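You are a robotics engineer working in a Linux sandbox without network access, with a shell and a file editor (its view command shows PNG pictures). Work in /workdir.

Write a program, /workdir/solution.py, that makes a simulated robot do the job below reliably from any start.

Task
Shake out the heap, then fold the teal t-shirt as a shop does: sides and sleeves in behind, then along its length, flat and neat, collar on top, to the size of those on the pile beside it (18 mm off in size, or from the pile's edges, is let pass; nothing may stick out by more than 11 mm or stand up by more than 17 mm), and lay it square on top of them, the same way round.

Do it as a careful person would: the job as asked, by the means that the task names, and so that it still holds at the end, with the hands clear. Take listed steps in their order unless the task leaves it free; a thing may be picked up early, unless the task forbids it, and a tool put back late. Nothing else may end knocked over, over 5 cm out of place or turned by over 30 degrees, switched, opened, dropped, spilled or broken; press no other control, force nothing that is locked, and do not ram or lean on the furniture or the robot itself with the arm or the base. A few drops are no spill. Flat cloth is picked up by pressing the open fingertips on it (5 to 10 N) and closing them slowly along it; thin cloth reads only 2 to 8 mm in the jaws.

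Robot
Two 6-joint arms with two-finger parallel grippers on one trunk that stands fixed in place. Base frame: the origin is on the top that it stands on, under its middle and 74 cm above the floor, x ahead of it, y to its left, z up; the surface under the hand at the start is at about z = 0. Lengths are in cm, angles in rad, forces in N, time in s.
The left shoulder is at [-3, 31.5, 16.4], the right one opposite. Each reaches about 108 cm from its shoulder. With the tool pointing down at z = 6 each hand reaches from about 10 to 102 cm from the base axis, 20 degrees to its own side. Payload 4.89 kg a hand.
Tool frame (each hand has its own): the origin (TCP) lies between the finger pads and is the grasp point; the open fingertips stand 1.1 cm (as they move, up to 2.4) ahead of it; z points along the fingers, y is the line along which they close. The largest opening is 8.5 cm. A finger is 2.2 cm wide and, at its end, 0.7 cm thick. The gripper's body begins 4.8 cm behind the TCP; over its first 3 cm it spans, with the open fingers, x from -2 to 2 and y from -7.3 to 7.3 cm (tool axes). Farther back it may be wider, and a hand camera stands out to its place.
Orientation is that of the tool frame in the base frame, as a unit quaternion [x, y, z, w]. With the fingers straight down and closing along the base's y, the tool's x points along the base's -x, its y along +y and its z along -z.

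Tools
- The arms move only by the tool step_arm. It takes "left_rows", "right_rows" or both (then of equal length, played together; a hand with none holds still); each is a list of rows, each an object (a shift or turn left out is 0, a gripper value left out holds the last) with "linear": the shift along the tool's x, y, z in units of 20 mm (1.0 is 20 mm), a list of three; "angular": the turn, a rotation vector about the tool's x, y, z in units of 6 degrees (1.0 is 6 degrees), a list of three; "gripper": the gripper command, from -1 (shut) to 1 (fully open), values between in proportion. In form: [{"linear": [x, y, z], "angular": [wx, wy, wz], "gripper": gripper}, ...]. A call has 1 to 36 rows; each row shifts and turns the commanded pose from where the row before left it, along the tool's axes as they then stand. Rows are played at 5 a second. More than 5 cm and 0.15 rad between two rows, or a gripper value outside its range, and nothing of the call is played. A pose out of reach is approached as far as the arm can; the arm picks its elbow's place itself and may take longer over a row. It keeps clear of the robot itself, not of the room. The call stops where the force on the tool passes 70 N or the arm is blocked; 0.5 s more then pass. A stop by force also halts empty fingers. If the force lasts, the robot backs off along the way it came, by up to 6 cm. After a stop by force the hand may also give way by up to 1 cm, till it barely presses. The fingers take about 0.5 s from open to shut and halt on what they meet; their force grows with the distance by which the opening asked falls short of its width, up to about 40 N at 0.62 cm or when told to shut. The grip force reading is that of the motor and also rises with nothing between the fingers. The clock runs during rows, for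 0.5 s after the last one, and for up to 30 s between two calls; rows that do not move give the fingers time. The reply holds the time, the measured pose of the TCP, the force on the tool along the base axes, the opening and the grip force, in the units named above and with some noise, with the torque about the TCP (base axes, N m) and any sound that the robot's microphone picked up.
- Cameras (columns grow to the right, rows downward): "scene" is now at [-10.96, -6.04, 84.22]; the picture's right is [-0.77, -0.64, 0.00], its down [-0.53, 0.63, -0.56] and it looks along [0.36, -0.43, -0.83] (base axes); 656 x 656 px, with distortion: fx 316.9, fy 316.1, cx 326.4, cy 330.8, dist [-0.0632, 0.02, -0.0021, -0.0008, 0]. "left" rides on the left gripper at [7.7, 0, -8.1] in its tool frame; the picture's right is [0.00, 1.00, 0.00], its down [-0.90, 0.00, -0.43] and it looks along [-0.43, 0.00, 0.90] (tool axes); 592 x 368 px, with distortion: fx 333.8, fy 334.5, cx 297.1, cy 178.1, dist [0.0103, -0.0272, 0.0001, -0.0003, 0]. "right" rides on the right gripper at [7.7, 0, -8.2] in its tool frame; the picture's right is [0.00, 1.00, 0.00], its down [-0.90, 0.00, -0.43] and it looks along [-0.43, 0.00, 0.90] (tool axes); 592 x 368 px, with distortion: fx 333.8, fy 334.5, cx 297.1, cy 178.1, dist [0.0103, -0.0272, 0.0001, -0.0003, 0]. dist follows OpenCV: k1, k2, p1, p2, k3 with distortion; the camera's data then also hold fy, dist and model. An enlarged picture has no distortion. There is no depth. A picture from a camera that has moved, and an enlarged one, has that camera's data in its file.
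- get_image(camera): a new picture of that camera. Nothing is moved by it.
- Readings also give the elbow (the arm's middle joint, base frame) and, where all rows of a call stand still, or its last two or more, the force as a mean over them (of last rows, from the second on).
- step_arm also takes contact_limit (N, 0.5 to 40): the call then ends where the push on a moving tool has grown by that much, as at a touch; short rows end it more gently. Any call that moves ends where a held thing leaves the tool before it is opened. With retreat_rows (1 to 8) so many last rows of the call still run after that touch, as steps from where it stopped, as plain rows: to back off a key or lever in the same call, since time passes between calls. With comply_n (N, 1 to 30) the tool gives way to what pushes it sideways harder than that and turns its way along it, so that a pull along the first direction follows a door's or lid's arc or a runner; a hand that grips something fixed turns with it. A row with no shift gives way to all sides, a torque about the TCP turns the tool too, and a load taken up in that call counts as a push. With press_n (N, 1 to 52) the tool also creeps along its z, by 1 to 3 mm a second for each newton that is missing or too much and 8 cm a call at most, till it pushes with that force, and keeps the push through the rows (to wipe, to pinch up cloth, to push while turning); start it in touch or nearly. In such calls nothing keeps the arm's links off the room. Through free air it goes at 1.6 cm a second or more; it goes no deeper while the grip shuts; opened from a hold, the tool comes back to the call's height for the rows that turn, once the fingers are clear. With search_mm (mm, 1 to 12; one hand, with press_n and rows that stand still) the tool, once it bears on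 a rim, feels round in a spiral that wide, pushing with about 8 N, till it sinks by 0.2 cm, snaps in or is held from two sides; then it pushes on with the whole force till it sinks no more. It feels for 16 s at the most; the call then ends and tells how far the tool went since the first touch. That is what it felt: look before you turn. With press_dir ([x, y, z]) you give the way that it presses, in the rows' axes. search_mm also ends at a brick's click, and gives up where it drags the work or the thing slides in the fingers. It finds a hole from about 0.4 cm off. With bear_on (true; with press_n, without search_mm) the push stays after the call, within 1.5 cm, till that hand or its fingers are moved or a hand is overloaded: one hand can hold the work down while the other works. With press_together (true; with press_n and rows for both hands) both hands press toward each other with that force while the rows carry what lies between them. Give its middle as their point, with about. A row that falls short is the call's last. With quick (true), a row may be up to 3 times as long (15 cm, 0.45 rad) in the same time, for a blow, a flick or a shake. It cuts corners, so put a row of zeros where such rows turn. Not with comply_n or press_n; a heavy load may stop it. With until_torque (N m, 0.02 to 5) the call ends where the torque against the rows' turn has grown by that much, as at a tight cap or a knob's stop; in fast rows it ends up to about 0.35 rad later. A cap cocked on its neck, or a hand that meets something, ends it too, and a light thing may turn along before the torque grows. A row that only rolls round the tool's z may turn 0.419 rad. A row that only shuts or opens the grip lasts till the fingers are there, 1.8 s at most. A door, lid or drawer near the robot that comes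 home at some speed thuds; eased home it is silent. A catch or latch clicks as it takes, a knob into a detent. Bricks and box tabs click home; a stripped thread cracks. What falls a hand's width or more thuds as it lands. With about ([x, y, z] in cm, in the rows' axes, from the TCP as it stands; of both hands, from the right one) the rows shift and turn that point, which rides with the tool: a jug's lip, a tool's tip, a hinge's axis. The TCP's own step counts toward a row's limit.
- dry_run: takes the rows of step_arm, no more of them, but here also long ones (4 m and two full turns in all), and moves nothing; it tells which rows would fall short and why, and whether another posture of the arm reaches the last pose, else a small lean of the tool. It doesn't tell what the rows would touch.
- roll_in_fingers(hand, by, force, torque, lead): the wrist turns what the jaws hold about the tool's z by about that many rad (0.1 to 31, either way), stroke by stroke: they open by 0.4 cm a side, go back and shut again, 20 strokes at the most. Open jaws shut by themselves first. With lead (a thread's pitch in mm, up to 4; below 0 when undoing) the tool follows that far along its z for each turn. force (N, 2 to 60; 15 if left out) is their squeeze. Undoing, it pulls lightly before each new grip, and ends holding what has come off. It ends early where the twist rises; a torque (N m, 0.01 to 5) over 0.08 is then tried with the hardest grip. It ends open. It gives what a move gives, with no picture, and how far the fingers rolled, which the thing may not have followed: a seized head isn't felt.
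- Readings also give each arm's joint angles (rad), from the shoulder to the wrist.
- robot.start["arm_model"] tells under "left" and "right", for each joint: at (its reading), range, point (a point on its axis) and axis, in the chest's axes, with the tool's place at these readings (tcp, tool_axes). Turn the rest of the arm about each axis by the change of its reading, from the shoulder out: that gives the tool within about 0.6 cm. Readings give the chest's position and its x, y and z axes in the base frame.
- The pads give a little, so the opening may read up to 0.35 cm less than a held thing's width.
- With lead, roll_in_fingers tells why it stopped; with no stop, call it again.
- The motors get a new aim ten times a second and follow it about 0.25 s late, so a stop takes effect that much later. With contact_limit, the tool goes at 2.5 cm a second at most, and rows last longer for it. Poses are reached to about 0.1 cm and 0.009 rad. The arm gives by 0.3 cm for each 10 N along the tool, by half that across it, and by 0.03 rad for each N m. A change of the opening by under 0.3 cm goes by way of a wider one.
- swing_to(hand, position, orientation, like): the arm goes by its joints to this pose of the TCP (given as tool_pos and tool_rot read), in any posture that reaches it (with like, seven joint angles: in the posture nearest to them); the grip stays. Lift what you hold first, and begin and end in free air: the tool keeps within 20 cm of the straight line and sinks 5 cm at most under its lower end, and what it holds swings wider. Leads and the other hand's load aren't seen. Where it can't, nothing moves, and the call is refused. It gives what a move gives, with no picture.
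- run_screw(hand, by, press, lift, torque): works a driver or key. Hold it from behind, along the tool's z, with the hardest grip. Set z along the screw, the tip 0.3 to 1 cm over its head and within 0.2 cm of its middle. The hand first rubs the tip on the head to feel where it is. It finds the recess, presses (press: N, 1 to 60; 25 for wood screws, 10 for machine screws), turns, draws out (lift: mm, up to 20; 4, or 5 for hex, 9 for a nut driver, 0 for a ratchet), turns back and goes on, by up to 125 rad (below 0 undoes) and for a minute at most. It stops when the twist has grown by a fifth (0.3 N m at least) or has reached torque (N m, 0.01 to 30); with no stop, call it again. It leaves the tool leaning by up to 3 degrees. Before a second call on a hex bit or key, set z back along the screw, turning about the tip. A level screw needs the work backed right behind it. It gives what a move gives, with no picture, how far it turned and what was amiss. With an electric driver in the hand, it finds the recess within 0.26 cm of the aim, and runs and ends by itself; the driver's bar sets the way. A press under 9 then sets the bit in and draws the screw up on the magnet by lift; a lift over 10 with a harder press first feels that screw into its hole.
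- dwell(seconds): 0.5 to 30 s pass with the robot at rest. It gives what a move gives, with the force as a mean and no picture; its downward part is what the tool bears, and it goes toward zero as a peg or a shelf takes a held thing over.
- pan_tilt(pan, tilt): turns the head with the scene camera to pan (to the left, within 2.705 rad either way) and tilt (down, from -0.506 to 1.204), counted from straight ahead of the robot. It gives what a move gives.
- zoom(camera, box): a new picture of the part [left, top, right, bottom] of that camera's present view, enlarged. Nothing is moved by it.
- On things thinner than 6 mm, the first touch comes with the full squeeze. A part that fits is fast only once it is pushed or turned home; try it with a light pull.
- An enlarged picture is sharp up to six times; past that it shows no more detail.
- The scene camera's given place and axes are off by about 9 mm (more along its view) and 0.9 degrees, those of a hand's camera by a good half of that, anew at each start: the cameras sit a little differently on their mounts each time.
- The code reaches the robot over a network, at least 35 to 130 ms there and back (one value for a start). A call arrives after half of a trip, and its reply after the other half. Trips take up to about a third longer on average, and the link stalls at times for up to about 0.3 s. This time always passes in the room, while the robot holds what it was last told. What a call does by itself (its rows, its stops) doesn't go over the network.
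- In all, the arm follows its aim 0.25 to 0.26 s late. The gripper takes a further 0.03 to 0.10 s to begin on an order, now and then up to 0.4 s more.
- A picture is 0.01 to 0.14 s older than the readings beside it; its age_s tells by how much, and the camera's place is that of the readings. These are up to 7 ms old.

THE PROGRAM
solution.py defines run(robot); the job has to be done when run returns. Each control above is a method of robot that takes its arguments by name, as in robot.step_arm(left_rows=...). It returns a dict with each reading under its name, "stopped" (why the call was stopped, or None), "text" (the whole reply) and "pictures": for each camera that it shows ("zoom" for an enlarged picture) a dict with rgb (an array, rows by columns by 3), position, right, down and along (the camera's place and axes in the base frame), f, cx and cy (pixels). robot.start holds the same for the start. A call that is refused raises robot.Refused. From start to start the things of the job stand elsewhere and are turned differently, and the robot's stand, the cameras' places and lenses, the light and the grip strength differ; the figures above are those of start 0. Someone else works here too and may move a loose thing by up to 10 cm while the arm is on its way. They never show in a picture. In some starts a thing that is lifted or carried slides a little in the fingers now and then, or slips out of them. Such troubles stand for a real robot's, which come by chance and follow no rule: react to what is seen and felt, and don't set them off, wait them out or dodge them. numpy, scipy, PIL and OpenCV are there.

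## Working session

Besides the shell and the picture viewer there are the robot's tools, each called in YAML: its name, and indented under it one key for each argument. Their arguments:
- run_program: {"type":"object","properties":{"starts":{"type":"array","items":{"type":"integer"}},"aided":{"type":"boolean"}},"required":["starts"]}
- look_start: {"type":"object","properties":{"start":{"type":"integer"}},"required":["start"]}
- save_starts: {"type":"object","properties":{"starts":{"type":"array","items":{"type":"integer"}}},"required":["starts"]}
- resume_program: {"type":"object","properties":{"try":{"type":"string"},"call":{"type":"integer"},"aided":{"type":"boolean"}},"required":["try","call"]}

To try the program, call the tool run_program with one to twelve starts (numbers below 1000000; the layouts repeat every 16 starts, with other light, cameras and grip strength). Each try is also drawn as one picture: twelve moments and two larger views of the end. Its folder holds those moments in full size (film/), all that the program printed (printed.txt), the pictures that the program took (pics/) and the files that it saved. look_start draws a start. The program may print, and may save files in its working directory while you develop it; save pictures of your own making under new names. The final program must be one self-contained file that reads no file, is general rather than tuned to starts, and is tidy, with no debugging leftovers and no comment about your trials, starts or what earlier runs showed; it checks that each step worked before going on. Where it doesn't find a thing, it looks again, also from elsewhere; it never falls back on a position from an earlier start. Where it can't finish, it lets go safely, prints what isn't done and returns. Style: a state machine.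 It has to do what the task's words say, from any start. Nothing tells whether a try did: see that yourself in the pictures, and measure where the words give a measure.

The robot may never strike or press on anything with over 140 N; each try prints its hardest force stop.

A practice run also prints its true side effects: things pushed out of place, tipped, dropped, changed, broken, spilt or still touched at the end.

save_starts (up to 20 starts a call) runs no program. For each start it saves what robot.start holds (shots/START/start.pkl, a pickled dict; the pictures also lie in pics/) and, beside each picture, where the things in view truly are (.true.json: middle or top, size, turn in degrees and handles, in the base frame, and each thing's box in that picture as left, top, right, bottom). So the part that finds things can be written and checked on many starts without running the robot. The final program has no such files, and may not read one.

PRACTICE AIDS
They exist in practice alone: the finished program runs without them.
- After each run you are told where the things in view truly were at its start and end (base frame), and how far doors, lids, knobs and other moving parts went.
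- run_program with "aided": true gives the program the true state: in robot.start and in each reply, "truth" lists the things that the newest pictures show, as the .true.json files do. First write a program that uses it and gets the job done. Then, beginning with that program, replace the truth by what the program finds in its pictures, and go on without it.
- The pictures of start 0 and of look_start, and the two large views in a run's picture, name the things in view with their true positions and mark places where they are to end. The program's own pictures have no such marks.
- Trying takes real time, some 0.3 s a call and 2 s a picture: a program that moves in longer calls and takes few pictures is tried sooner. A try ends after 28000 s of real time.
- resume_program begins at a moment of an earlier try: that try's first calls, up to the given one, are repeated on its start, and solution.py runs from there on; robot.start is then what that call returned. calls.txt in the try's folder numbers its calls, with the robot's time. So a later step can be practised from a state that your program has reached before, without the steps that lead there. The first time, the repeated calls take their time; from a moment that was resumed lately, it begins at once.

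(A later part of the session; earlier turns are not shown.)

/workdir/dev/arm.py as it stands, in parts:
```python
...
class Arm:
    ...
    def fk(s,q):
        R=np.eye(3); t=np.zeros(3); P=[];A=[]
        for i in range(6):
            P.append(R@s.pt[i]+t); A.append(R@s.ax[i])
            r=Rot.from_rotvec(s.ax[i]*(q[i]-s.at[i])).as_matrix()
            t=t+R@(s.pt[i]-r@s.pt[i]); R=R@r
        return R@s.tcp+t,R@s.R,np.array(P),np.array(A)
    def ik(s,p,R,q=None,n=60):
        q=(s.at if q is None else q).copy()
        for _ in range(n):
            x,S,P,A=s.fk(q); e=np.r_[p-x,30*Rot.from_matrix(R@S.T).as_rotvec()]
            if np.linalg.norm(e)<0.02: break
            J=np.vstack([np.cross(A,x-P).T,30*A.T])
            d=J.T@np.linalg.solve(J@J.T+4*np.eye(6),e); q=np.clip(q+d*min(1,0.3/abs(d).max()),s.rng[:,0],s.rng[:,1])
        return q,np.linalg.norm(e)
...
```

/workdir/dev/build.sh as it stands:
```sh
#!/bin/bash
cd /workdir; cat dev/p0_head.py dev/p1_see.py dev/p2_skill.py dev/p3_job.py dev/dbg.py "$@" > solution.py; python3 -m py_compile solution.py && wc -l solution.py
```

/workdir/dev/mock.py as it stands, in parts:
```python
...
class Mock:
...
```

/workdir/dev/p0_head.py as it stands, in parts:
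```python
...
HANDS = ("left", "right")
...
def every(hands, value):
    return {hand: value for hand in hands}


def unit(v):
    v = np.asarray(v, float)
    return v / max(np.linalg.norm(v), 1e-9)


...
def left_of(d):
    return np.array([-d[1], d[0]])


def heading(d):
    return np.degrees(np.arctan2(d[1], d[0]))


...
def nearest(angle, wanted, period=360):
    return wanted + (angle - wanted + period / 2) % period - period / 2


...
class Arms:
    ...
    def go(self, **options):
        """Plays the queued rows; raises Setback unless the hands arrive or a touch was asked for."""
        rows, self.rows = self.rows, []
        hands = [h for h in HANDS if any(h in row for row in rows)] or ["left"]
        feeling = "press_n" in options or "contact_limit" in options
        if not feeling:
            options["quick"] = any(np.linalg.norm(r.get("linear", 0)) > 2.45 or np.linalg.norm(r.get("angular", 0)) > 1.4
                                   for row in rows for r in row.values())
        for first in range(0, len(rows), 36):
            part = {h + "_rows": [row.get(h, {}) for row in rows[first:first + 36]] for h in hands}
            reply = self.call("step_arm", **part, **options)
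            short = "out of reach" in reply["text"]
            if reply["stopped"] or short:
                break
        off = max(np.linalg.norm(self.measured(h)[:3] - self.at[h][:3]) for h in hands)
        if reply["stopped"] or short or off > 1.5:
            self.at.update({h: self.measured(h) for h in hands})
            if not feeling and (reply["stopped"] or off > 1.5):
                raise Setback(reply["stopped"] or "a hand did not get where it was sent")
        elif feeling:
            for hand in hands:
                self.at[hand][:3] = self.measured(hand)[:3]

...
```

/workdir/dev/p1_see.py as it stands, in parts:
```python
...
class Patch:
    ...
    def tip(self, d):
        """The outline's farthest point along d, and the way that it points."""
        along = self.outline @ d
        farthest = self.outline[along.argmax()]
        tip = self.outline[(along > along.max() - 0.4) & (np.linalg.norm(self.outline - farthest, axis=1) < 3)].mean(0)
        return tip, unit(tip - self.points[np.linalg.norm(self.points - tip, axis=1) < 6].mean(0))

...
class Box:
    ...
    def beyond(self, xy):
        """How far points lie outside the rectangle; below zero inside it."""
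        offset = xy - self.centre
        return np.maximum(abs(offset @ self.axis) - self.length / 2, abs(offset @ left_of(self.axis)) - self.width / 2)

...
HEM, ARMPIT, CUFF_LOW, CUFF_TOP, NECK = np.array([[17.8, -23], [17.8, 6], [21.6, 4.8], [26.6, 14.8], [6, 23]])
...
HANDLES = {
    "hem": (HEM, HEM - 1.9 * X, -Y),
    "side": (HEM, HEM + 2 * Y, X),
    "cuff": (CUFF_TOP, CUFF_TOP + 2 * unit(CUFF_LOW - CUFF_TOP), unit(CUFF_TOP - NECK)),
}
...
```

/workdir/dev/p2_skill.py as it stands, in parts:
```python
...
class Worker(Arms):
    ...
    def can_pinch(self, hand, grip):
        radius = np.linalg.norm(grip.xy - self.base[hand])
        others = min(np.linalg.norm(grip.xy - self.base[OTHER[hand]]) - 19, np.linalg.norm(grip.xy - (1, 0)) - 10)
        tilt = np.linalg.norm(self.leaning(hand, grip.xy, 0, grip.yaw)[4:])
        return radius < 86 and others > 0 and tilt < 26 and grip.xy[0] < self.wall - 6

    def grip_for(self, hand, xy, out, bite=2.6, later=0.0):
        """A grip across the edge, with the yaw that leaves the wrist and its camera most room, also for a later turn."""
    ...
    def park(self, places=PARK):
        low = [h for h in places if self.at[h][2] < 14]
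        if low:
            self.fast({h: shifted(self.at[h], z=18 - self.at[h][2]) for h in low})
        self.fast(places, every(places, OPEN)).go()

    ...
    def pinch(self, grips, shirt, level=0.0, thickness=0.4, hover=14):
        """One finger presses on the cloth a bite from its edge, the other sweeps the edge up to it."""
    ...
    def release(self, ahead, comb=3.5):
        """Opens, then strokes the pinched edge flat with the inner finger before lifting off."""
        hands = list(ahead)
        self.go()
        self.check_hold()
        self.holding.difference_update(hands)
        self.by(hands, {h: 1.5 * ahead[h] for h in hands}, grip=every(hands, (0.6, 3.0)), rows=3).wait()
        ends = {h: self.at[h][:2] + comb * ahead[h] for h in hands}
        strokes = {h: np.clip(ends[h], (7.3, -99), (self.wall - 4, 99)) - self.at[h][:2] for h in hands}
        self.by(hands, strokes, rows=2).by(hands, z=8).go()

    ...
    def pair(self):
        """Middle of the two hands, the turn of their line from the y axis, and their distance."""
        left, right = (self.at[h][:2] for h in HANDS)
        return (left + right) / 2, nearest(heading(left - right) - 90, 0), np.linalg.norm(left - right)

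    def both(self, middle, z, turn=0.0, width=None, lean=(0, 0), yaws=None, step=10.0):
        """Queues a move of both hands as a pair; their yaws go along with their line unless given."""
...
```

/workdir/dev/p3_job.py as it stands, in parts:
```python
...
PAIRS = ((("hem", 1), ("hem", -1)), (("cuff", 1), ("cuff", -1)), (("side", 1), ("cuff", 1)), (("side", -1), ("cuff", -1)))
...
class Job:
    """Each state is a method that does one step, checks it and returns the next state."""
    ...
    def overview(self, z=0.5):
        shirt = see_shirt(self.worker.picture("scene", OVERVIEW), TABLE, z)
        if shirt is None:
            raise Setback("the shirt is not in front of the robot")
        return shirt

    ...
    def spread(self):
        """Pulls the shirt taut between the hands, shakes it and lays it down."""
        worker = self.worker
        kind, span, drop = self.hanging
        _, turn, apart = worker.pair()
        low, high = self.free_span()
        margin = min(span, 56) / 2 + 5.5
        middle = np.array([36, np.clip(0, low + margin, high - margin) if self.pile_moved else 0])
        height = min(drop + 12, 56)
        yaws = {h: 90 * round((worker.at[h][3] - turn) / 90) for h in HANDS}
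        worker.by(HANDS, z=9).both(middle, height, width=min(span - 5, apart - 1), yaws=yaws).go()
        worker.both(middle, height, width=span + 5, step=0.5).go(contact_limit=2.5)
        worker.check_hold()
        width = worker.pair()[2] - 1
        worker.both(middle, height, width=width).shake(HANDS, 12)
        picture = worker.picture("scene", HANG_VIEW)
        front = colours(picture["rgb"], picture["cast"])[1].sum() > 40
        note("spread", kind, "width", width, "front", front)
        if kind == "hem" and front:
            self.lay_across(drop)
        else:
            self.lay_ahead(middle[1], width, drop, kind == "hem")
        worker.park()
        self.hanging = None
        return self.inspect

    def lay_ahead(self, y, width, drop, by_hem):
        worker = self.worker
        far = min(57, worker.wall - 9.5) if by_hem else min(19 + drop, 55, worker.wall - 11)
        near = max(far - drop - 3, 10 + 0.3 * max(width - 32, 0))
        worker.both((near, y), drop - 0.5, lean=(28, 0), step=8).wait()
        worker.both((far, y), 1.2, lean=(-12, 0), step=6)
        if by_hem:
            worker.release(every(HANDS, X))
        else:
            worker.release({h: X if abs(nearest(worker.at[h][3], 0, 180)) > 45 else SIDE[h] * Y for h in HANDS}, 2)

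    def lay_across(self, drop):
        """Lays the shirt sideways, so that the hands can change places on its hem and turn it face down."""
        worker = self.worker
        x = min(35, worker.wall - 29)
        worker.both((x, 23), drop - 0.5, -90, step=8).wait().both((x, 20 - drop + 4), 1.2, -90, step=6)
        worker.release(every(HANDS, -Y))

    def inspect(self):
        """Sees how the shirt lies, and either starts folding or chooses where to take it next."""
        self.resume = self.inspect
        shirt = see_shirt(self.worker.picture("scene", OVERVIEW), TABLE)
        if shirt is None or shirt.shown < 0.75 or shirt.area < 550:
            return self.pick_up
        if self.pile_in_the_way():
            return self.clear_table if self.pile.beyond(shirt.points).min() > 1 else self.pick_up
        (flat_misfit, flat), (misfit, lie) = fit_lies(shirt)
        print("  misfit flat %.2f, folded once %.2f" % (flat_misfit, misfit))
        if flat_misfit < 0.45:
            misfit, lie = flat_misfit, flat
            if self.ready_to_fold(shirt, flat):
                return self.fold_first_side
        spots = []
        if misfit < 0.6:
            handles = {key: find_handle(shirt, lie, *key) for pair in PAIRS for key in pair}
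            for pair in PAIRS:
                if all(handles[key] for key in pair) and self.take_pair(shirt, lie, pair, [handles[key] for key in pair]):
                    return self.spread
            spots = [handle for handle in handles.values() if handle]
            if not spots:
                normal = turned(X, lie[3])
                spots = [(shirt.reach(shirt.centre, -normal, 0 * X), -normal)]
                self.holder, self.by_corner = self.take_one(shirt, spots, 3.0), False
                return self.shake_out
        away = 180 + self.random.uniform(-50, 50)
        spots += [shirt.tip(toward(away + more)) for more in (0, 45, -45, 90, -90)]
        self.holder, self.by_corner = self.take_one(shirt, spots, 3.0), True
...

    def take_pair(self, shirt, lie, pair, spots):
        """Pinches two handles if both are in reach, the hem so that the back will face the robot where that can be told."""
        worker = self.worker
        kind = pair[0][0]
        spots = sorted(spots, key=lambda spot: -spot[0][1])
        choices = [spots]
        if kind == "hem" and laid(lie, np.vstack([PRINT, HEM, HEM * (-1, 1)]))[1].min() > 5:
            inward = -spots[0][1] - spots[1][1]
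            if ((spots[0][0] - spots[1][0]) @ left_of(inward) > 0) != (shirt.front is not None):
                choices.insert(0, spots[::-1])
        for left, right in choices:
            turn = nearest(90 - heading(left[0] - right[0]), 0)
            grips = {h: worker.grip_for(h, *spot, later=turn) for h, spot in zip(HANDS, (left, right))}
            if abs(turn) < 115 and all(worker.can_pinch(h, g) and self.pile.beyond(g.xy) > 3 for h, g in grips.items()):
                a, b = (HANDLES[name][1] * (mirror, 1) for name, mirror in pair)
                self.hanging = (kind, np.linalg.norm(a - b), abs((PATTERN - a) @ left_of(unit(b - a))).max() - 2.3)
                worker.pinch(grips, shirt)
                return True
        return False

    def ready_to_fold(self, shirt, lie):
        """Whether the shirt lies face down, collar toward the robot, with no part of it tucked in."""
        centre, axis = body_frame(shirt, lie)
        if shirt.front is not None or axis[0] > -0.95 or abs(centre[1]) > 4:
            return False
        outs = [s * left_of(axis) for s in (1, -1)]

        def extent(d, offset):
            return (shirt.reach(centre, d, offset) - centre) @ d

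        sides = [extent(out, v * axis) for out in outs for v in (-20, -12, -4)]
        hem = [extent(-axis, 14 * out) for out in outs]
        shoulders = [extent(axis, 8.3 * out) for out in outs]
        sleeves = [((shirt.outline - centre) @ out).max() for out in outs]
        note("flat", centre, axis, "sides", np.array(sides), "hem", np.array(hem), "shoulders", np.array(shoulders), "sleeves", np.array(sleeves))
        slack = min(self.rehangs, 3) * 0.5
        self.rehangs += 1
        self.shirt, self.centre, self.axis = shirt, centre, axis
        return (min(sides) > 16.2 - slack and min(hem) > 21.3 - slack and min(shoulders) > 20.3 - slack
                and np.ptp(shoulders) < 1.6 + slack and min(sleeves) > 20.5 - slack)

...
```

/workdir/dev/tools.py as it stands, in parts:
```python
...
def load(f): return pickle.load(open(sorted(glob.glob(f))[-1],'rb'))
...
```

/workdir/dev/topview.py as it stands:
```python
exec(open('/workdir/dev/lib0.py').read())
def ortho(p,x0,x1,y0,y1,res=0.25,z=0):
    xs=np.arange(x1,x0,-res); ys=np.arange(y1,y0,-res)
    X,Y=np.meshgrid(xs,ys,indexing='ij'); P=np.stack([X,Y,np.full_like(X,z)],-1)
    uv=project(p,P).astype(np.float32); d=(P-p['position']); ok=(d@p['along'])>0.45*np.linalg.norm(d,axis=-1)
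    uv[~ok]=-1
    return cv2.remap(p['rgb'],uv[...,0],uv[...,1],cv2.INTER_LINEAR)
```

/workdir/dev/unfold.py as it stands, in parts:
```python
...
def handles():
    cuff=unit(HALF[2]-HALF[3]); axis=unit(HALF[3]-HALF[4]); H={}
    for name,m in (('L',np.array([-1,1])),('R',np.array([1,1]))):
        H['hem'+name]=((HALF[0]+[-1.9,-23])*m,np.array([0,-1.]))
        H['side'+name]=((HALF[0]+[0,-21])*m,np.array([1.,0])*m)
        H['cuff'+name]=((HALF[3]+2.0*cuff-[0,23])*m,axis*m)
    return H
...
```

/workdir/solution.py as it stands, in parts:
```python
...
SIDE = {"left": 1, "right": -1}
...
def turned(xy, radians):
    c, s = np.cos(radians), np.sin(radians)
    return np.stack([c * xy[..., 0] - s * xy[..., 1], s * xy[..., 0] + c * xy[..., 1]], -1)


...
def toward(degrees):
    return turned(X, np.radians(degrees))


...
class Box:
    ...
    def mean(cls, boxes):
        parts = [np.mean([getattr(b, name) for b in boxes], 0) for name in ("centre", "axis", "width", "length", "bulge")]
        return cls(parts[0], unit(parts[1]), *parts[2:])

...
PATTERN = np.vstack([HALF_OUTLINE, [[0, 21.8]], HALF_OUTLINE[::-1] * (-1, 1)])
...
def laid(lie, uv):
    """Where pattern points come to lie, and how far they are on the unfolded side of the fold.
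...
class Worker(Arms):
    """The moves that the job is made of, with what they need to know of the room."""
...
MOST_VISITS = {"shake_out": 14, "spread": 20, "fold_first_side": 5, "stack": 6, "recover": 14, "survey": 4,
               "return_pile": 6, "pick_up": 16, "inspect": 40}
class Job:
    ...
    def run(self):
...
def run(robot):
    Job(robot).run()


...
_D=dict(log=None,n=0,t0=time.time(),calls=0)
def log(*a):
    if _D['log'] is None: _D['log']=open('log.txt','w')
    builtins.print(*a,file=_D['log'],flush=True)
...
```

```bash
cd /workdir; cat > dev/m9.py <<'E'
import os,sys; os.makedirs('/tmp/mk',exist_ok=True); os.chdir('/tmp/mk'); os.system('rm -f *.jpg *.pkl')
exec(open('/workdir/dev/mock.py').read()); exec(open('/workdir/solution.py').read())
exec(open('/workdir/dev/arm.py').read(),G:={})
CASES={'a':dict(heap=(37,-28),pile=(17.6,-60.3,8),wall=72,side=-80),'b':dict(heap=(26,0),pile=(-2,-22,20),wall=62,side=-52),'c':dict(heap=(27,-42),pile=(11,-76,-17),wall=66,side=-95),'d':dict(heap=(29,-26),pile=(23,-64,-6),wall=66,side=-83)}
W=dict(CASES[sys.argv[1]]); W['pile']=np.array(W['pile'],float); W.update(z=2,planet=None,front=[True,False],hang=False)
t=np.linspace(0,2*np.pi,30,endpoint=False); blob=np.c_[10*np.cos(t),10*np.sin(t)]; blob[22]*=1.4; W['shirt']=[blob+W['heap']]
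def rect(c,a,w,l): return np.array([c+turned(np.array([i*l/2,j*w/2]),np.radians(a)) for i,j in((1,1),(1,-1),(-1,-1),(-1,1))])
def lie(q):
    P=np.vstack([np.linspace(a,b,20,endpoint=False) for a,b in zip(PATTERN,np.roll(PATTERN,-1,0))]); w,d=laid(np.array(q,float),P); n=turned(X,q[3])
    raw=turned(P,q[2])+q[:2]; return [raw-np.minimum(d,0)[:,None]*n, w-np.maximum(d,0)[:,None]*n]
ref=pickle.load(open('/workdir/runs/017_start13/001_flat_s.pkl','rb')); st=dict(pickle.load(open('/workdir/shots/0/start.pkl','rb')),text='',stopped=None)
full=pickle.load(open('/workdir/runs/007_start13/01_start.pkl','rb'))
def pics(cam,box):
    if cam=='scene': p={k:v for k,v in (ref if box else full).items() if k not in('truth','read')}; p['dist']=None; H,Wd=p['rgb'].shape[:2]
    else:
        x,R=M.P[cam]; p=dict(position=x+R@[7.7,0,-8.15],right=R@[0,1,0],down=R@[-.903,0,-.43],along=R@[-.43,0,.903],f=334.,cx=297.,cy=178.); H,Wd=368,592
    u,v=np.meshgrid(np.arange(Wd),np.arange(H)); d=((u-p['cx'])/p['f'])[...,None]*p['right']+((v-p['cy'])/p.get('fy',p['f']))[...,None]*p['down']+p['along']
    P=p['position']+d*(-p['position'][2]/np.minimum(d[...,2],-1e-3))[...,None]
    im=np.empty((H,Wd,3),np.uint8); im[:]=(170,150,116); im[(P[...,0]<W['wall'])&(P[...,1]>W['side'])&(P[...,1]<75)]=(190,150,98)
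    def fill(poly,z,c):
        Q=np.c_[poly,np.full(len(poly),z)]-p['position']; zz=np.maximum(Q@p['along'],2)
        uv=np.c_[p['f']*(Q@p['right'])/zz+p['cx'],p.get('fy',p['f'])*(Q@p['down'])/zz+p['cy']]
        if (Q@p['along']).min()>2: cv2.fillPoly(im,[np.round(uv*16).astype(np.int32)],c,shift=4)
    c,a=W['pile'][:2],W['pile'][2]; fill(rect(c,a,21,23.7),3.1,(185,108,50)); fill(rect(c+7*toward(a),a,8,0.6),4.1,(150,88,40))
    for poly in W['shirt']: fill(poly,W['z'],(66,110,98))
    if W['planet'] is not None: fill(blob*.25+W['planet'],W['z'],(200,165,60))
    if box and box[1]==20 and W['hang']: fill(blob*.25+W['shirt'][0].mean(0),W['z'],(200,165,60))
    return dict(p,rgb=im)
M=Mock(st,pics); _out=M.out; Q={'left':G['L'].at.copy(),'right':G['Rr'].at.copy()}; done=[0]
def out():
    worst={}
    for T in M.trace[done[0]:]:
        pts={}
        for A in(G['L'],G['Rr']):
            x,R=T[A.h]; q,e=A.ik(x,R,Q[A.h],25); Q[A.h]=q; _,_,P,Ax=A.fk(q); g=3.9+3.4*M.o[A.h+'_opening']/8.5 if 0 else 6.4+.9*M.o[A.h+'_opening']/8.5
            n=Ax[1]*np.sign(Ax[1]@(P[5]-P[0])); hv=lambda p:p-n*(n@(p-P[0]))
            balls=[(hv(P[2])+13.8*n,6.5),(hv(P[2]),6),(hv(P[3]),5),(P[5],5),(x-18*R[:,2],4.5),(x+R@[7.7,0,-8.2],2),(x+R@[0,g-1,-7],1),(x+R@[0,1-g,-7],1)]
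            bad={'ik':0.3-e,'wall':min(W['wall']-b[0]-r for b,r in balls)-.5,'side':min(b[1]-r-W['side'] for b,r in balls)-.5,'q6':(3.0-abs(q[5]))*57,'cam':x[2]+(R@[7.7,0,-8.2])[2]-6.5,'rad':np.linalg.norm(P[5][:2]-P[0][:2])-22.5}
            for k,v in bad.items():
                if v<0 and v<worst.get((A.h,k),(0,))[0]: worst[A.h,k]=(round(v,1),x.round(0))
            pts[A.h]=balls[2:]
        v=min(np.linalg.norm(a-b)-r-s for a,r in pts['left'] for b,s in pts['right'])-1
        if v<0: worst['both','gap']=(round(v,1),)
    for k,v in worst.items(): log('XX',_D.get('state'),k,v)
    done[0]=len(M.trace)
    for h in Q: M.o[h+'_joint angles']=list(np.insert(Q[h],2,0))
    return _out()
M.out=out; _step=M.step_arm
def step(contact_limit=None,**k):
    if contact_limit:
        n=len(k.get('left_rows') or k['right_rows']); keep=3 if 'left_rows' not in k else int(n*.55)
        k={a:v[:keep] for a,v in k.items()}
    return _step(**k)
M.step_arm=step
def after(cls,name,f):
    g=getattr(cls,name)
    def h(s,*a,**k):
        _D['state']=name; r=g(s,*a,**k); f(s,*a); return r
    h.__name__=name; setattr(cls,name,h)
def line(s):
    sd=SIDE[s.holder]; y=s.worker.at[s.holder][1]; W.update(z=.5,shirt=[np.array([[36,y],[44,y-sd*28],[37,y-sd*44],[28,y-sd*30]])])
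after(Job,'shake_out',line)
def ahead(s,y,w,drop,hem):
    far=s.worker.wall
    if hem: W.update(planet=None,shirt=lie([min(57,far-9.5)+2.5-23,0,np.pi/2,0,-200]))
    elif s.hanging[0]=='corners': dx=min(53,far-11)-53; W['shirt']=lie([49.1+dx,y,.95,-3.12,-53.24-dx])
    else: dx=min(53,far-11)-54; W['shirt']=lie([41.9+dx,y,4.66,3.08,-54.27-dx]); W['hang']=True
after(Job,'lay_ahead',ahead)
def across(s,drop): x=min(35,s.worker.wall-29); W.update(shirt=lie([x,0.5,0,0,-200]),planet=np.array([x,7.5]),hang=False)
after(Job,'lay_across',across)
after(Job,'slide_pile',lambda s,g:W.update(pile=np.array([*g,0])))
_rel=Worker.release
def rel(s,*a):
    _rel(s,*a); J=_D['job']; nm=[f for f in(sys._getframe(1).f_code.co_name,)][0]
    if nm=='fold_side':
        P=np.vstack([np.linspace(a,b,20,endpoint=False) for a,b in zip(PATTERN,np.roll(PATTERN,-1,0))]); W.setdefault('c',J.centre.copy()); P=turned(P,np.pi/2)+W['c']
        P[:,1]=np.maximum(P[:,1],-10.6)
        if W.get('one'): P[:,1]=np.minimum(P[:,1],10.6)
        W.update(shirt=[P],one=True,z=.8)
    if nm=='fold_length': P=W['shirt'][0].copy(); P[:,0]=np.minimum(P[:,0],W['c'][0]+1.3); W.update(shirt=[P],z=1.3)
    if nm=='stack': W.update(shirt=[rect(W['pile'][:2],0,21.2,24.3)],z=5.3,planet=W['pile'][:2]-[5,0])
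Worker.release=rel
def pushed(s,hand,a,b,an):
    W['pile'][:2]+=b-a; W.update(shirt=[rect(W['pile'][:2],0,21.2,24.3)],planet=W['pile'][:2]-[5,0])
after(Worker,'push',pushed)
for n in('survey','pick_up','take_far_corner','spread','inspect','fold_first_side','fold_second_side','fold_length','fetch_pile','stack','check_stack','clear_table'): after(Job,n,lambda *a:0)
builtins.print,_p=(lambda *a,**k:_p(*a,**k) if k else None),builtins.print
MOST_VISITS['recover']=1
try: run(M)
finally: _p(''.join(l for l in open('log.txt') if l.startswith(('>>','XX','  - flat','  - spread'))))
E
time python3 dev/m9.py a 2>&1 | tail -80
```

```text
>> 0 s: survey
>>   table ends at x 72.0 and y -79.8
>>   pile: 21.1 x 23.8 at (17.6, -60.3) heading 8, bulge 0.0
>> 5 s: pick_up
>> 14 s: shake_out
>> 21 s: take_far_corner

Traceback (most recent call last):
  File "/workdir/dev/m9.py", line 89, in <module>
    try: run(M)
         ~~~^^^
  File "<string>", line 1224, in run
  File "<string>", line 1260, in _run
  File "<string>", line 741, in run
  File "/workdir/dev/m9.py", line 58, in h
    _D['state']=name; r=g(s,*a,**k); f(s,*a); return r
                        ~^^^^^^^^^^
  File "<string>", line 925, in take_far_corner
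  File "/workdir/dev/m9.py", line 74, in rel
    _rel(s,*a); J=_D['job']; nm=[f for f in(sys._getframe(1).f_code.co_name,)][0]
    ~~~~^^^^^^
  File "<string>", line 609, in release
  File "<string>", line 155, in go
UnboundLocalError: cannot access local variable 'reply' where it is not associated with a value
real	0m5.003s
user	0m4.055s
sys	0m0.582s
```

```bash
cd /workdir; python3 - <<'E'
s=open('dev/p0_head.py').read()
s=s.replace('''        rows, self.rows = self.rows, []
        hands''','''        rows, self.rows = self.rows, []
        if not rows:
            return
        hands''')
open('dev/p0_head.py','w').write(s)
E
dev/build.sh; time python3 dev/m9.py a 2>&1 | tail -80
```

```text
1263 solution.py
  - spread hem width 30.80 front True
XX lay_across ('right', 'rad') (np.float64(-0.5), array([ 20., -25.,  12.]))
XX lay_across ('right', 'rad') (np.float64(-0.5), array([ 20., -25.,  20.]))
>> 208 s: inspect
>>   misfit flat 0.01, folded once 0.01
>> 213 s: spread
  - spread hem width 30.80 front True
XX lay_across ('right', 'rad') (np.float64(-0.5), array([ 20., -25.,  12.]))
XX lay_across ('right', 'rad') (np.float64(-0.5), array([ 20., -25.,  20.]))
>> 230 s: inspect
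>>   misfit flat 0.01, folded once 0.01
>> 235 s: spread
  - spread hem width 30.80 front True
XX lay_across ('right', 'rad') (np.float64(-0.5), array([ 20., -25.,  12.]))
XX lay_across ('right', 'rad') (np.float64(-0.5), array([ 20., -25.,  20.]))
>> 252 s: inspect
>>   misfit flat 0.01, folded once 0.01
>> 258 s: spread
  - spread hem width 30.80 front True
XX lay_across ('right', 'rad') (np.float64(-0.5), array([ 20., -25.,  12.]))
XX lay_across ('right', 'rad') (np.float64(-0.5), array([ 20., -25.,  20.]))
>> 275 s: inspect
>>   misfit flat 0.01, folded once 0.01
>> 280 s: spread
  - spread hem width 30.80 front True
XX lay_across ('right', 'rad') (np.float64(-0.5), array([ 20., -25.,  12.]))
XX lay_across ('right', 'rad') (np.float64(-0.5), array([ 20., -25.,  20.]))
>> 298 s: inspect
>>   misfit flat 0.01, folded once 0.01
>> 303 s: spread
  - spread hem width 30.80 front True
XX lay_across ('right', 'rad') (np.float64(-0.5), array([ 20., -25.,  12.]))
XX lay_across ('right', 'rad') (np.float64(-0.5), array([ 20., -25.,  20.]))
>> 320 s: inspect
>>   misfit flat 0.01, folded once 0.01
>> 325 s: spread
  - spread hem width 30.80 front True
XX lay_across ('right', 'rad') (np.float64(-0.5), array([ 20., -25.,  12.]))
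XX lay_across ('right', 'rad') (np.float64(-0.5), array([ 20., -25.,  20.]))
>> 342 s: inspect
>>   misfit flat 0.01, folded once 0.01
>> 348 s: spread
  - spread hem width 30.80 front True
XX lay_across ('right', 'rad') (np.float64(-0.5), array([ 20., -25.,  12.]))
XX lay_across ('right', 'rad') (np.float64(-0.5), array([ 20., -25.,  20.]))
>> 365 s: inspect
>>   misfit flat 0.01, folded once 0.01
>> 370 s: spread
  - spread hem width 30.80 front True
XX lay_across ('right', 'rad') (np.float64(-0.5), array([ 20., -25.,  12.]))
XX lay_across ('right', 'rad') (np.float64(-0.5), array([ 20., -25.,  20.]))
>> 388 s: inspect
>>   misfit flat 0.01, folded once 0.01
>> 393 s: spread
  - spread hem width 30.80 front True
XX lay_across ('right', 'rad') (np.float64(-0.5), array([ 20., -25.,  12.]))
XX lay_across ('right', 'rad') (np.float64(-0.5), array([ 20., -25.,  20.]))
>> 410 s: inspect
>>   misfit flat 0.01, folded once 0.01
>> 415 s: spread
  - spread hem width 30.80 front True
XX lay_across ('right', 'rad') (np.float64(-0.5), array([ 20., -25.,  12.]))
XX lay_across ('right', 'rad') (np.float64(-0.5), array([ 20., -25.,  20.]))
>> 432 s: inspect
>>   misfit flat 0.01, folded once 0.01
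>> 438 s: spread
  - spread hem width 30.80 front True
XX lay_across ('right', 'rad') (np.float64(-0.5), array([ 20., -25.,  12.]))
XX lay_across ('right', 'rad') (np.float64(-0.5), array([ 20., -25.,  20.]))
>> 455 s: inspect
>>   misfit flat 0.01, folded once 0.01
>> 460 s: spread
  - spread hem width 30.80 front True
XX lay_across ('right', 'rad') (np.float64(-0.5), array([ 20., -25.,   8.]))
XX lay_across ('right', 'rad') (np.float64(-0.5), array([ 20., -25.,  20.]))
>> 478 s: inspect
>>   misfit flat 0.01, folded once 0.01
>> 483 s: give_up
>> Not done: the shirt is not folded and on the pile.

real	1m7.392s
user	1m2.397s
sys	0m2.543s
```

```bash
cd /workdir; for c in b c d; do echo "=== $c"; python3 dev/m9.py $c 2>&1 | grep -vE "^>> [0-9]+ s|misfit|  - " | tail -40; done
```

```text
=== b
XX lay_across ('right', 'side') (np.float64(-5.7), array([ 18., -25.,  20.]))
XX lay_across ('right', 'rad') (np.float64(-1.7), array([ 18., -25.,  20.]))
XX spread ('right', 'side') (np.float64(-0.0), array([ 36., -15.,  46.]))
XX lay_across ('right', 'side') (np.float64(-6.1), array([ 18., -15.,   8.]))
XX lay_across ('right', 'side') (np.float64(-5.5), array([ 18., -25.,  12.]))
XX lay_across ('right', 'rad') (np.float64(-1.7), array([ 18., -25.,   4.]))
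XX lay_across ('right', 'side') (np.float64(-5.7), array([ 18., -25.,  20.]))
XX lay_across ('right', 'rad') (np.float64(-1.7), array([ 18., -25.,  20.]))
XX spread ('right', 'side') (np.float64(-0.0), array([ 36., -15.,  46.]))
XX lay_across ('right', 'side') (np.float64(-6.1), array([ 18., -15.,   8.]))
XX lay_across ('right', 'side') (np.float64(-5.5), array([ 18., -25.,  12.]))
XX lay_across ('right', 'rad') (np.float64(-1.7), array([ 18., -25.,   4.]))
XX lay_across ('right', 'side') (np.float64(-5.7), array([ 18., -25.,  20.]))
XX lay_across ('right', 'rad') (np.float64(-1.7), array([ 18., -25.,  20.]))
XX spread ('right', 'side') (np.float64(-0.0), array([ 36., -15.,  46.]))
XX lay_across ('right', 'side') (np.float64(-6.1), array([ 18., -15.,   8.]))
XX lay_across ('right', 'side') (np.float64(-5.5), array([ 18., -25.,  12.]))
XX lay_across ('right', 'rad') (np.float64(-1.7), array([ 18., -25.,   4.]))
XX lay_across ('right', 'side') (np.float64(-5.7), array([ 18., -25.,  20.]))
XX lay_across ('right', 'rad') (np.float64(-1.7), array([ 18., -25.,  20.]))
XX spread ('right', 'side') (np.float64(-0.0), array([ 36., -15.,  46.]))
XX lay_across ('right', 'side') (np.float64(-6.1), array([ 18., -15.,   8.]))
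XX lay_across ('right', 'side') (np.float64(-5.5), array([ 18., -25.,  12.]))
XX lay_across ('right', 'rad') (np.float64(-1.7), array([ 18., -25.,   4.]))
XX lay_across ('right', 'side') (np.float64(-5.7), array([ 18., -25.,  20.]))
XX lay_across ('right', 'rad') (np.float64(-1.7), array([ 18., -25.,  20.]))
XX spread ('right', 'side') (np.float64(-0.0), array([ 36., -15.,  46.]))
XX lay_across ('right', 'side') (np.float64(-6.1), array([ 18., -15.,   8.]))
XX lay_across ('right', 'side') (np.float64(-5.5), array([ 18., -25.,  12.]))
XX lay_across ('right', 'rad') (np.float64(-1.7), array([ 18., -25.,   4.]))
XX lay_across ('right', 'side') (np.float64(-5.7), array([ 18., -25.,  20.]))
XX lay_across ('right', 'rad') (np.float64(-1.7), array([ 18., -25.,  20.]))
XX spread ('right', 'side') (np.float64(-0.0), array([ 36., -15.,  46.]))
XX lay_across ('right', 'side') (np.float64(-6.1), array([ 18., -15.,   8.]))
XX lay_across ('right', 'side') (np.float64(-5.5), array([ 18., -25.,  12.]))
XX lay_across ('right', 'rad') (np.float64(-1.7), array([ 18., -25.,   4.]))
XX lay_across ('right', 'side') (np.float64(-5.7), array([ 18., -25.,  20.]))
XX lay_across ('right', 'rad') (np.float64(-1.7), array([ 18., -25.,  20.]))
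>> Not done: the shirt is not folded and on the pile.

=== c
>>   table ends at x 65.8 and y -94.8
>>   pile: 21.1 x 23.8 at (11.0, -76.0) heading -17, bulge 0.1
XX lay_across ('right', 'rad') (np.float64(-0.5), array([ 20., -25.,   8.]))
XX lay_across ('right', 'rad') (np.float64(-0.5), array([ 20., -25.,  20.]))
XX lay_across ('right', 'rad') (np.float64(-0.5), array([ 20., -25.,   8.]))
XX lay_across ('right', 'rad') (np.float64(-0.5), array([ 20., -25.,  20.]))
XX lay_across ('right', 'rad') (np.float64(-0.5), array([ 20., -25.,   8.]))
XX lay_across ('right', 'rad') (np.float64(-0.5), array([ 20., -25.,  20.]))
XX lay_across ('right', 'rad') (np.float64(-0.5), array([ 20., -25.,   8.]))
XX lay_across ('right', 'rad') (np.float64(-0.5), array([ 20., -25.,  20.]))
XX lay_across ('right', 'rad') (np.float64(-0.5), array([ 20., -25.,   8.]))
XX lay_across ('right', 'rad') (np.float64(-0.5), array([ 20., -25.,  20.]))
XX lay_across ('right', 'rad') (np.float64(-0.5), array([ 20., -25.,   8.]))
XX lay_across ('right', 'rad') (np.float64(-0.5), array([ 20., -25.,  20.]))
XX lay_across ('right', 'rad') (np.float64(-0.5), array([ 20., -25.,   8.]))
XX lay_across ('right', 'rad') (np.float64(-0.5), array([ 20., -25.,  20.]))
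XX lay_across ('right', 'rad') (np.float64(-0.5), array([ 20., -25.,  12.]))
XX lay_across ('right', 'rad') (np.float64(-0.5), array([ 20., -25.,  20.]))
XX lay_across ('right', 'rad') (np.float64(-0.5), array([ 20., -25.,  12.]))
XX lay_across ('right', 'rad') (np.float64(-0.5), array([ 20., -25.,  20.]))
XX lay_across ('right', 'rad') (np.float64(-0.5), array([ 20., -25.,  12.]))
XX lay_across ('right', 'rad') (np.float64(-0.5), array([ 20., -25.,  20.]))
XX lay_across ('right', 'rad') (np.float64(-0.5), array([ 20., -25.,  12.]))
XX lay_across ('right', 'rad') (np.float64(-0.5), array([ 20., -25.,  20.]))
XX lay_across ('right', 'rad') (np.float64(-0.5), array([ 20., -25.,  12.]))
XX lay_across ('right', 'rad') (np.float64(-0.5), array([ 20., -25.,  20.]))
XX lay_across ('right', 'rad') (np.float64(-0.5), array([ 20., -25.,  12.]))
XX lay_across ('right', 'rad') (np.float64(-0.5), array([ 20., -25.,  20.]))
XX lay_across ('right', 'rad') (np.float64(-0.5), array([ 20., -25.,  12.]))
XX lay_across ('right', 'rad') (np.float64(-0.5), array([ 20., -25.,  20.]))
XX lay_across ('right', 'rad') (np.float64(-0.5), array([ 20., -25.,  12.]))
XX lay_across ('right', 'rad') (np.float64(-0.5), array([ 20., -25.,  20.]))
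XX lay_across ('right', 'rad') (np.float64(-0.5), array([ 20., -25.,  12.]))
XX lay_across ('right', 'rad') (np.float64(-0.5), array([ 20., -25.,  20.]))
XX lay_across ('right', 'rad') (np.float64(-0.5), array([ 20., -25.,  12.]))
XX lay_across ('right', 'rad') (np.float64(-0.5), array([ 20., -25.,  20.]))
XX lay_across ('right', 'rad') (np.float64(-0.5), array([ 20., -25.,  12.]))
XX lay_across ('right', 'rad') (np.float64(-0.5), array([ 20., -25.,  20.]))
>> Not done: the shirt is not folded and on the pile.

=== d
>>   table ends at x 65.8 and y -83.0
>>   pile: 21.1 x 23.8 at (23.0, -64.0) heading -6, bulge 0.0
XX lay_across ('right', 'rad') (np.float64(-0.5), array([ 20., -25.,  12.]))
XX lay_across ('right', 'rad') (np.float64(-0.5), array([ 20., -25.,  20.]))
XX lay_across ('right', 'rad') (np.float64(-0.5), array([ 20., -25.,  12.]))
XX lay_across ('right', 'rad') (np.float64(-0.5), array([ 20., -25.,  20.]))
XX lay_across ('right', 'rad') (np.float64(-0.5), array([ 20., -25.,  12.]))
XX lay_across ('right', 'rad') (np.float64(-0.5), array([ 20., -25.,  20.]))
XX lay_across ('right', 'rad') (np.float64(-0.5), array([ 20., -25.,  12.]))
XX lay_across ('right', 'rad') (np.float64(-0.5), array([ 20., -25.,  20.]))
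XX lay_across ('right', 'rad') (np.float64(-0.5), array([ 20., -25.,  12.]))
XX lay_across ('right', 'rad') (np.float64(-0.5), array([ 20., -25.,  20.]))
XX lay_across ('right', 'rad') (np.float64(-0.5), array([ 20., -25.,  12.]))
XX lay_across ('right', 'rad') (np.float64(-0.5), array([ 20., -25.,  20.]))
XX lay_across ('right', 'rad') (np.float64(-0.5), array([ 20., -25.,  12.]))
XX lay_across ('right', 'rad') (np.float64(-0.5), array([ 20., -25.,  20.]))
XX lay_across ('right', 'rad') (np.float64(-0.5), array([ 20., -25.,  12.]))
XX lay_across ('right', 'rad') (np.float64(-0.5), array([ 20., -25.,  20.]))
XX lay_across ('right', 'rad') (np.float64(-0.5), array([ 20., -25.,  12.]))
XX lay_across ('right', 'rad') (np.float64(-0.5), array([ 20., -25.,  20.]))
XX lay_across ('right', 'rad') (np.float64(-0.5), array([ 20., -25.,   8.]))
XX lay_across ('right', 'rad') (np.float64(-0.5), array([ 20., -25.,  20.]))
XX lay_across ('right', 'rad') (np.float64(-0.5), array([ 20., -25.,   8.]))
XX lay_across ('right', 'rad') (np.float64(-0.5), array([ 20., -25.,  20.]))
XX lay_across ('right', 'rad') (np.float64(-0.5), array([ 20., -25.,   8.]))
XX lay_across ('right', 'rad') (np.float64(-0.5), array([ 20., -25.,  20.]))
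XX lay_across ('right', 'rad') (np.float64(-0.5), array([ 20., -25.,   8.]))
XX lay_across ('right', 'rad') (np.float64(-0.5), array([ 20., -25.,  20.]))
XX lay_across ('right', 'rad') (np.float64(-0.5), array([ 20., -25.,   8.]))
XX lay_across ('right', 'rad') (np.float64(-0.5), array([ 20., -25.,  20.]))
XX lay_across ('right', 'rad') (np.float64(-0.5), array([ 20., -25.,  12.]))
XX lay_across ('right', 'rad') (np.float64(-0.5), array([ 20., -25.,  20.]))
XX lay_across ('right', 'rad') (np.float64(-0.5), array([ 20., -25.,  12.]))
XX lay_across ('right', 'rad') (np.float64(-0.5), array([ 20., -25.,  20.]))
XX lay_across ('right', 'rad') (np.float64(-0.5), array([ 20., -25.,  12.]))
XX lay_across ('right', 'rad') (np.float64(-0.5), array([ 20., -25.,  20.]))
XX lay_across ('right', 'rad') (np.float64(-0.5), array([ 20., -25.,   8.]))
XX lay_across ('right', 'rad') (np.float64(-0.5), array([ 20., -25.,  20.]))
>> Not done: the shirt is not folded and on the pile.
```

```bash
cd /workdir; python3 - <<'E'
s=open('dev/p3_job.py').read()
a=s.index('        if kind == "hem" and front:'); b=s.index('    def lay_ahead')
s=s[:a]+'''        if kind == "hem" and front:
            self.lay_across(drop)
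            return self.change_hands
        self.lay_ahead(middle[1], width, drop, kind == "hem")
        return self.inspect

'''+s[b:]
a=s.index('            worker.release({h: X if abs('); b=s.index('    def inspect')
s=s[:a]+'''            worker.release({h: X if abs(nearest(worker.at[h][3], 0, 180)) > 45 else SIDE[h] * Y for h in HANDS}, 2)
        worker.park()

    def lay_across(self, drop):
        worker = self.worker
        x = min(36, worker.wall - 26.5)
        worker.both((x, 19), drop - 0.5, -90, lean=(0, -28), step=9).both((x, -14), 1.2, -90, lean=(0, 22), step=6)
        worker.release(every(HANDS, -Y), 2.5)
        worker.park()

    def change_hands(self):
        """The hem lies crosswise; taken with the hands exchanged, the shirt hangs with its back to the robot."""
        shirt = self.overview()
        near, far = (shirt.tip(toward(-90 + angle))[0] for angle in (-35, 35))
        along = unit(far - near)
        spots = [(near + 1.9 * along, -left_of(along)), (far - 1.9 * along, -left_of(along))]
        if abs(np.linalg.norm(far - near) - 2 * HEM[0]) < 6 and self.take_pair(shirt, PAIRS[0], *spots):
            return self.spread
        return self.inspect

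'''+s[b:]
s=s.replace('''                if all(handles[key] for key in pair) and self.take_pair(shirt, lie, pair, [handles[key] for key in pair]):
                    return self.spread
''','''                if all(handles[key] for key in pair):
                    left, right = sorted((handles[key] for key in pair), key=lambda spot: -spot[0][1])
                    if self.take_pair(shirt, pair, left, right) or self.take_pair(shirt, pair, right, left):
                        return self.spread
''')
a=s.index('    def take_pair'); b=s.index('    def ready_to_fold')
s=s[:a]+'''    def take_pair(self, shirt, pair, left, right):
        """Pinches two handles, if the hands can get at them this way round."""
        worker = self.worker
        turn = nearest(90 - heading(left[0] - right[0]), 0)
        grips = {h: worker.grip_for(h, *spot, later=turn) for h, spot in zip(HANDS, (left, right))}
        if abs(turn) > 115 or not all(worker.can_pinch(h, g) and self.pile.beyond(g.xy) > 3 for h, g in grips.items()):
            return False
        a, b = (HANDLES[name][1] * (mirror, 1) for name, mirror in pair)
        self.hanging = (pair[0][0], np.linalg.norm(a - b), abs((PATTERN - a) @ left_of(unit(b - a))).max() - 2.3)
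        worker.pinch(grips, shirt)
        return True

'''+s[b:]
open('dev/p3_job.py','w').write(s)
s=open('dev/m9.py').read()
s=s.replace("if W['planet'] is not None: fill","if W['planet'] is not None and not(box and box[1]==20): fill")
s=s.replace("x=min(35,s.worker.wall-29); W.update(shirt=lie([x,0.5,0,0,-200]),planet=np.array([x,7.5])","x=min(36,s.worker.wall-26.5); W.update(shirt=lie([x,6.5,0,0,-200]),planet=np.array([x,13.5])")
s=s.replace("pts[A.h]=balls[2:]","""seg=lambda a,b,r,nm:[(a+(b-a)*t,r,nm) for t in np.linspace(0,1,7)]
            sh=np.r_[P[0][:2],16.3]; pts[A.h]=seg(sh,sh+14*n,6.3,'hous')+seg(sh+13.8*n,hv(P[2])+13.8*n,5.5,'upper')+seg(hv(P[2]),hv(P[3]),4.5,'fore')+seg(P[5],x-9*R[:,2],4.3,'wrist')+seg(x-9*R[:,2],x,2,'fing')+[(balls[5][0],2.3,'cam'),(*balls[6],'kn'),(*balls[7],'kn')]
            mast=seg(np.array([-1,0,0.]),np.array([-6,0,60.]),4,'mast')+seg(np.array([-1,0,12.]),np.array([4,0,12.]),3,'plate')
            v=min((np.linalg.norm(a-b)-r-s_-.5,m,k) for a,r,m in pts[A.h][21:] for b,s_,k in mast+pts[A.h][:14])
            if v[0]<0 and v[0]<worst.get((A.h,'self'),(0,))[0]: worst[A.h,'self']=(round(v[0],1),v[1:],x.round(0))""")
s=s.replace("""v=min(np.linalg.norm(a-b)-r-s for a,r in pts['left'] for b,s in pts['right'])-1
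        if v<0: worst['both','gap']=(round(v,1),)""","""Lp,Rp=(np.array([np.r_[a,r] for a,r,_ in pts[h]]) for h in HANDS); D=np.linalg.norm(Lp[:,None,:3]-Rp[:,:3],axis=-1)-Lp[:,3:]-Rp[:,3]-1; i,j=np.unravel_index(D.argmin(),D.shape)
        if D.min()<worst.get(('both','gap'),(0,))[0]: worst['both','gap']=(round(D.min(),1),pts['left'][i][2],pts['right'][j][2],T['left'][0].round(0),T['right'][0].round(0))""")
s=s.replace("log('XX',_D.get('state'),k,v)","log('XX',_D.get('state'),*k,*v)")
s=s.replace("MOST_VISITS['recover']=1","MOST_VISITS.update(recover=1,spread=5)").replace("'clear_table'):","'clear_table','change_hands'):")
open('dev/m9.py','w').write(s)
E
dev/build.sh; python3 dev/m9.py a 2>&1 | tail -60 | cut -c1-170
```

```text
1266 solution.py
>> 0 s: survey
>>   table ends at x 72.0 and y -79.8
>>   pile: 21.1 x 23.8 at (17.6, -60.3) heading 8, bulge 0.0
>> 5 s: pick_up
>> 14 s: shake_out
>> 21 s: take_far_corner
>> 28 s: shake_out
>> 35 s: take_far_corner
>> 40 s: spread
  - spread corners width 52.35 front False
>> 55 s: inspect
>>   misfit flat 2.36, folded once 0.01
>> 60 s: spread
  - spread cuff width 50.76 front False
>> 74 s: inspect
>>   misfit flat 1.65, folded once 0.01
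>> 79 s: spread
  - spread hem width 30.80 front True
>> 94 s: change_hands
>> 99 s: spread
  - spread hem width 30.80 front False
>> 114 s: inspect
>>   misfit flat 0.01, folded once 0.01
  - flat [36.54  0.01] [-1.  0.] sides [17.75 17.76 17.76 17.75 17.75 17.74] hem [22.96 22.96] shoulders [22.29 22.29] sleeves [26.26 26.24]
>> 114 s: fold_first_side
>>   first fold 10.5 from the middle, slope 0.000, bulge 0.0
>> 128 s: fold_second_side
>>   strip: 21.0 x 45.8 at (36.6, 0.0) heading -180, bulge 0.0
>> 142 s: fold_length
>>   folded shirt: 21.0 x 24.0 at (25.8, 0.0) heading 180, bulge 0.0
>> 154 s: fetch_pile
>>   pile: 21.1 x 23.8 at (17.6, -60.3) heading 8, bulge 0.1
>>   pile: 21.0 x 23.8 at (38.0, -23.8) heading 0, bulge 0.0
>> 172 s: stack
>>   folded shirt: 21.0 x 24.0 at (25.8, 0.0) heading 180, bulge 0.0
>> 187 s: check_stack
>>   on the pile: 21.1 x 24.4 at (38.0, -23.9) heading 0, bulge 0.0
>>   0.3 from the pile's edges
>>   stack: 21.0 x 24.3 at (38.0, -61.8) heading -0, bulge 0.0
>>   stack: 21.0 x 24.2 at (18.5, -60.9) heading -0, bulge 0.1
>> 212 s: finish
>> Done: the folded shirt lies on the pile, and the pile is in its place.
```

```bash
cd /workdir; for c in b c d; do echo "=== $c"; python3 dev/m9.py $c 2>&1 | grep -vE "^>> [0-9]+ s|misfit|  - " | tail -32| cut -c1-150; done
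```

```text
=== b
XX lay_ahead left wall -0.6 [57. 15. 12.]
XX lay_ahead right wall -0.6 [ 57. -15.  12.]
XX lay_ahead left wall -1.2 [57. 15. 20.]
XX lay_ahead right wall -1.2 [ 57. -15.  20.]
>>   first fold 10.5 from the middle, slope 0.001, bulge 0.0
XX fold_second_side right side -2.5 [19. -7. 13.]
XX fold_second_side right side -6.7 [ 24. -14.  23.]
>>   strip: 21.0 x 45.8 at (32.1, 0.0) heading -180, bulge 0.0
XX fold_length right side -3.4 [21. -8. 15.]
XX fold_length right side -7.9 [ 7. -8. 13.]
XX fold_length right side -11.6 [ 7. -8. 20.]
>>   folded shirt: 21.0 x 24.0 at (21.2, 0.0) heading 180, bulge 0.0
>>   pile: 21.0 x 23.6 at (40.0, -38.2) heading -0, bulge 0.1
XX slide_pile right side -3.6 [ 35. -27.  32.]
XX slide_pile right side -2.3 [ 35. -27.  32.]
>>   pile: 20.9 x 23.8 at (35.0, -23.8) heading -0, bulge 0.0
XX slide_pile right side -0.2 [ 37. -21.  35.]
>>   folded shirt: 21.0 x 24.0 at (21.2, 0.0) heading 180, bulge 0.0
XX stack right side -9.5 [ 17. -10.  22.]
XX stack right side -7.2 [10. -8. 13.]
XX stack right side -4.3 [22. -8. 18.]
XX check_stack right side -3.6 [ 35. -27.  32.]
XX check_stack right side -2.3 [ 35. -27.  32.]
>>   on the pile: 21.0 x 24.2 at (35.0, -23.8) heading 0, bulge -0.0
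>>   0.3 from the pile's edges
XX check_stack right side -0.2 [ 37. -21.  35.]
XX push right side -0.7 [ 16. -21.  16.]
XX push right side -9.7 [  1. -19.  32.]
>>   stack: 21.2 x 24.2 at (-1.1, -21.0) heading 0, bulge 0.1
XX push right side -8.2 [  5. -19.  34.]
>> Done: the folded shirt lies on the pile, and the pile is in its place.

=== c
>>   table ends at x 65.8 and y -94.8
>>   pile: 21.1 x 23.8 at (11.0, -76.0) heading -17, bulge 0.1
XX lay_ahead left wall -0.4 [61. 15.  4.]
XX lay_ahead right wall -0.4 [ 61. -15.   4.]
XX lay_ahead left wall -1.0 [61. 15. 20.]
XX lay_ahead right wall -1.0 [ 61. -15.  20.]
>>   first fold 10.5 from the middle, slope -0.001, bulge 0.0
>>   strip: 21.0 x 45.8 at (35.9, -0.0) heading -180, bulge 0.0
>>   folded shirt: 21.0 x 24.0 at (25.0, -0.0) heading -180, bulge 0.0
>>   pile: 21.1 x 23.8 at (11.0, -76.0) heading -17, bulge 0.0
>>   pile: 20.9 x 23.8 at (38.0, -23.8) heading 0, bulge 0.0
>>   folded shirt: 21.0 x 24.0 at (25.0, -0.0) heading -180, bulge 0.0
>>   on the pile: 21.1 x 24.4 at (38.0, -23.8) heading -0, bulge 0.0
>>   0.3 from the pile's edges
>>   stack: 21.0 x 24.3 at (38.0, -76.0) heading -0, bulge 0.0
>>   stack: 21.2 x 24.2 at (11.9, -76.9) heading -0, bulge 0.1
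>> Done: the folded shirt lies on the pile, and the pile is in its place.

=== d
>>   table ends at x 65.8 and y -83.0
>>   pile: 21.1 x 23.8 at (23.0, -64.0) heading -6, bulge 0.0
XX lay_ahead left wall -0.4 [61. 15.  4.]
XX lay_ahead right wall -0.4 [ 61. -15.   4.]
XX lay_ahead left wall -1.0 [61. 15. 20.]
XX lay_ahead right wall -1.0 [ 61. -15.  20.]
>>   first fold 10.5 from the middle, slope -0.001, bulge 0.0
>>   strip: 21.0 x 45.8 at (35.9, -0.0) heading -180, bulge 0.0
>>   folded shirt: 21.0 x 24.0 at (25.0, -0.0) heading -180, bulge 0.0
>>   pile: 21.1 x 23.8 at (23.0, -64.1) heading -6, bulge 0.0
>>   pile: 20.9 x 23.8 at (38.0, -23.9) heading 0, bulge 0.0
>>   folded shirt: 21.0 x 24.0 at (25.0, -0.0) heading -180, bulge 0.0
>>   on the pile: 21.1 x 24.4 at (38.0, -23.8) heading -0, bulge 0.0
>>   0.3 from the pile's edges
>>   stack: 21.0 x 24.3 at (38.0, -64.0) heading -0, bulge 0.0
>>   stack: 21.2 x 24.2 at (23.9, -64.7) heading 0, bulge 0.0
>> Done: the folded shirt lies on the pile, and the pile is in its place.
```

```bash
cd /workdir; sed -i 's/(7.3, -99), (self.wall - 4, 99)/(7.3, -99), (self.wall - 5.3, 99)/' dev/p2_skill.py; cat >> dev/dbg.py <<'E'
_insp=Job.inspect
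def inspect(s):
    return s.give_up if s.worker.reading['time_s']>_D.get('cap',260) else _insp(s)
Job.inspect=inspect
MOST_VISITS['recover']=5
E
dev/build.sh
```

```text
1271 solution.py
```

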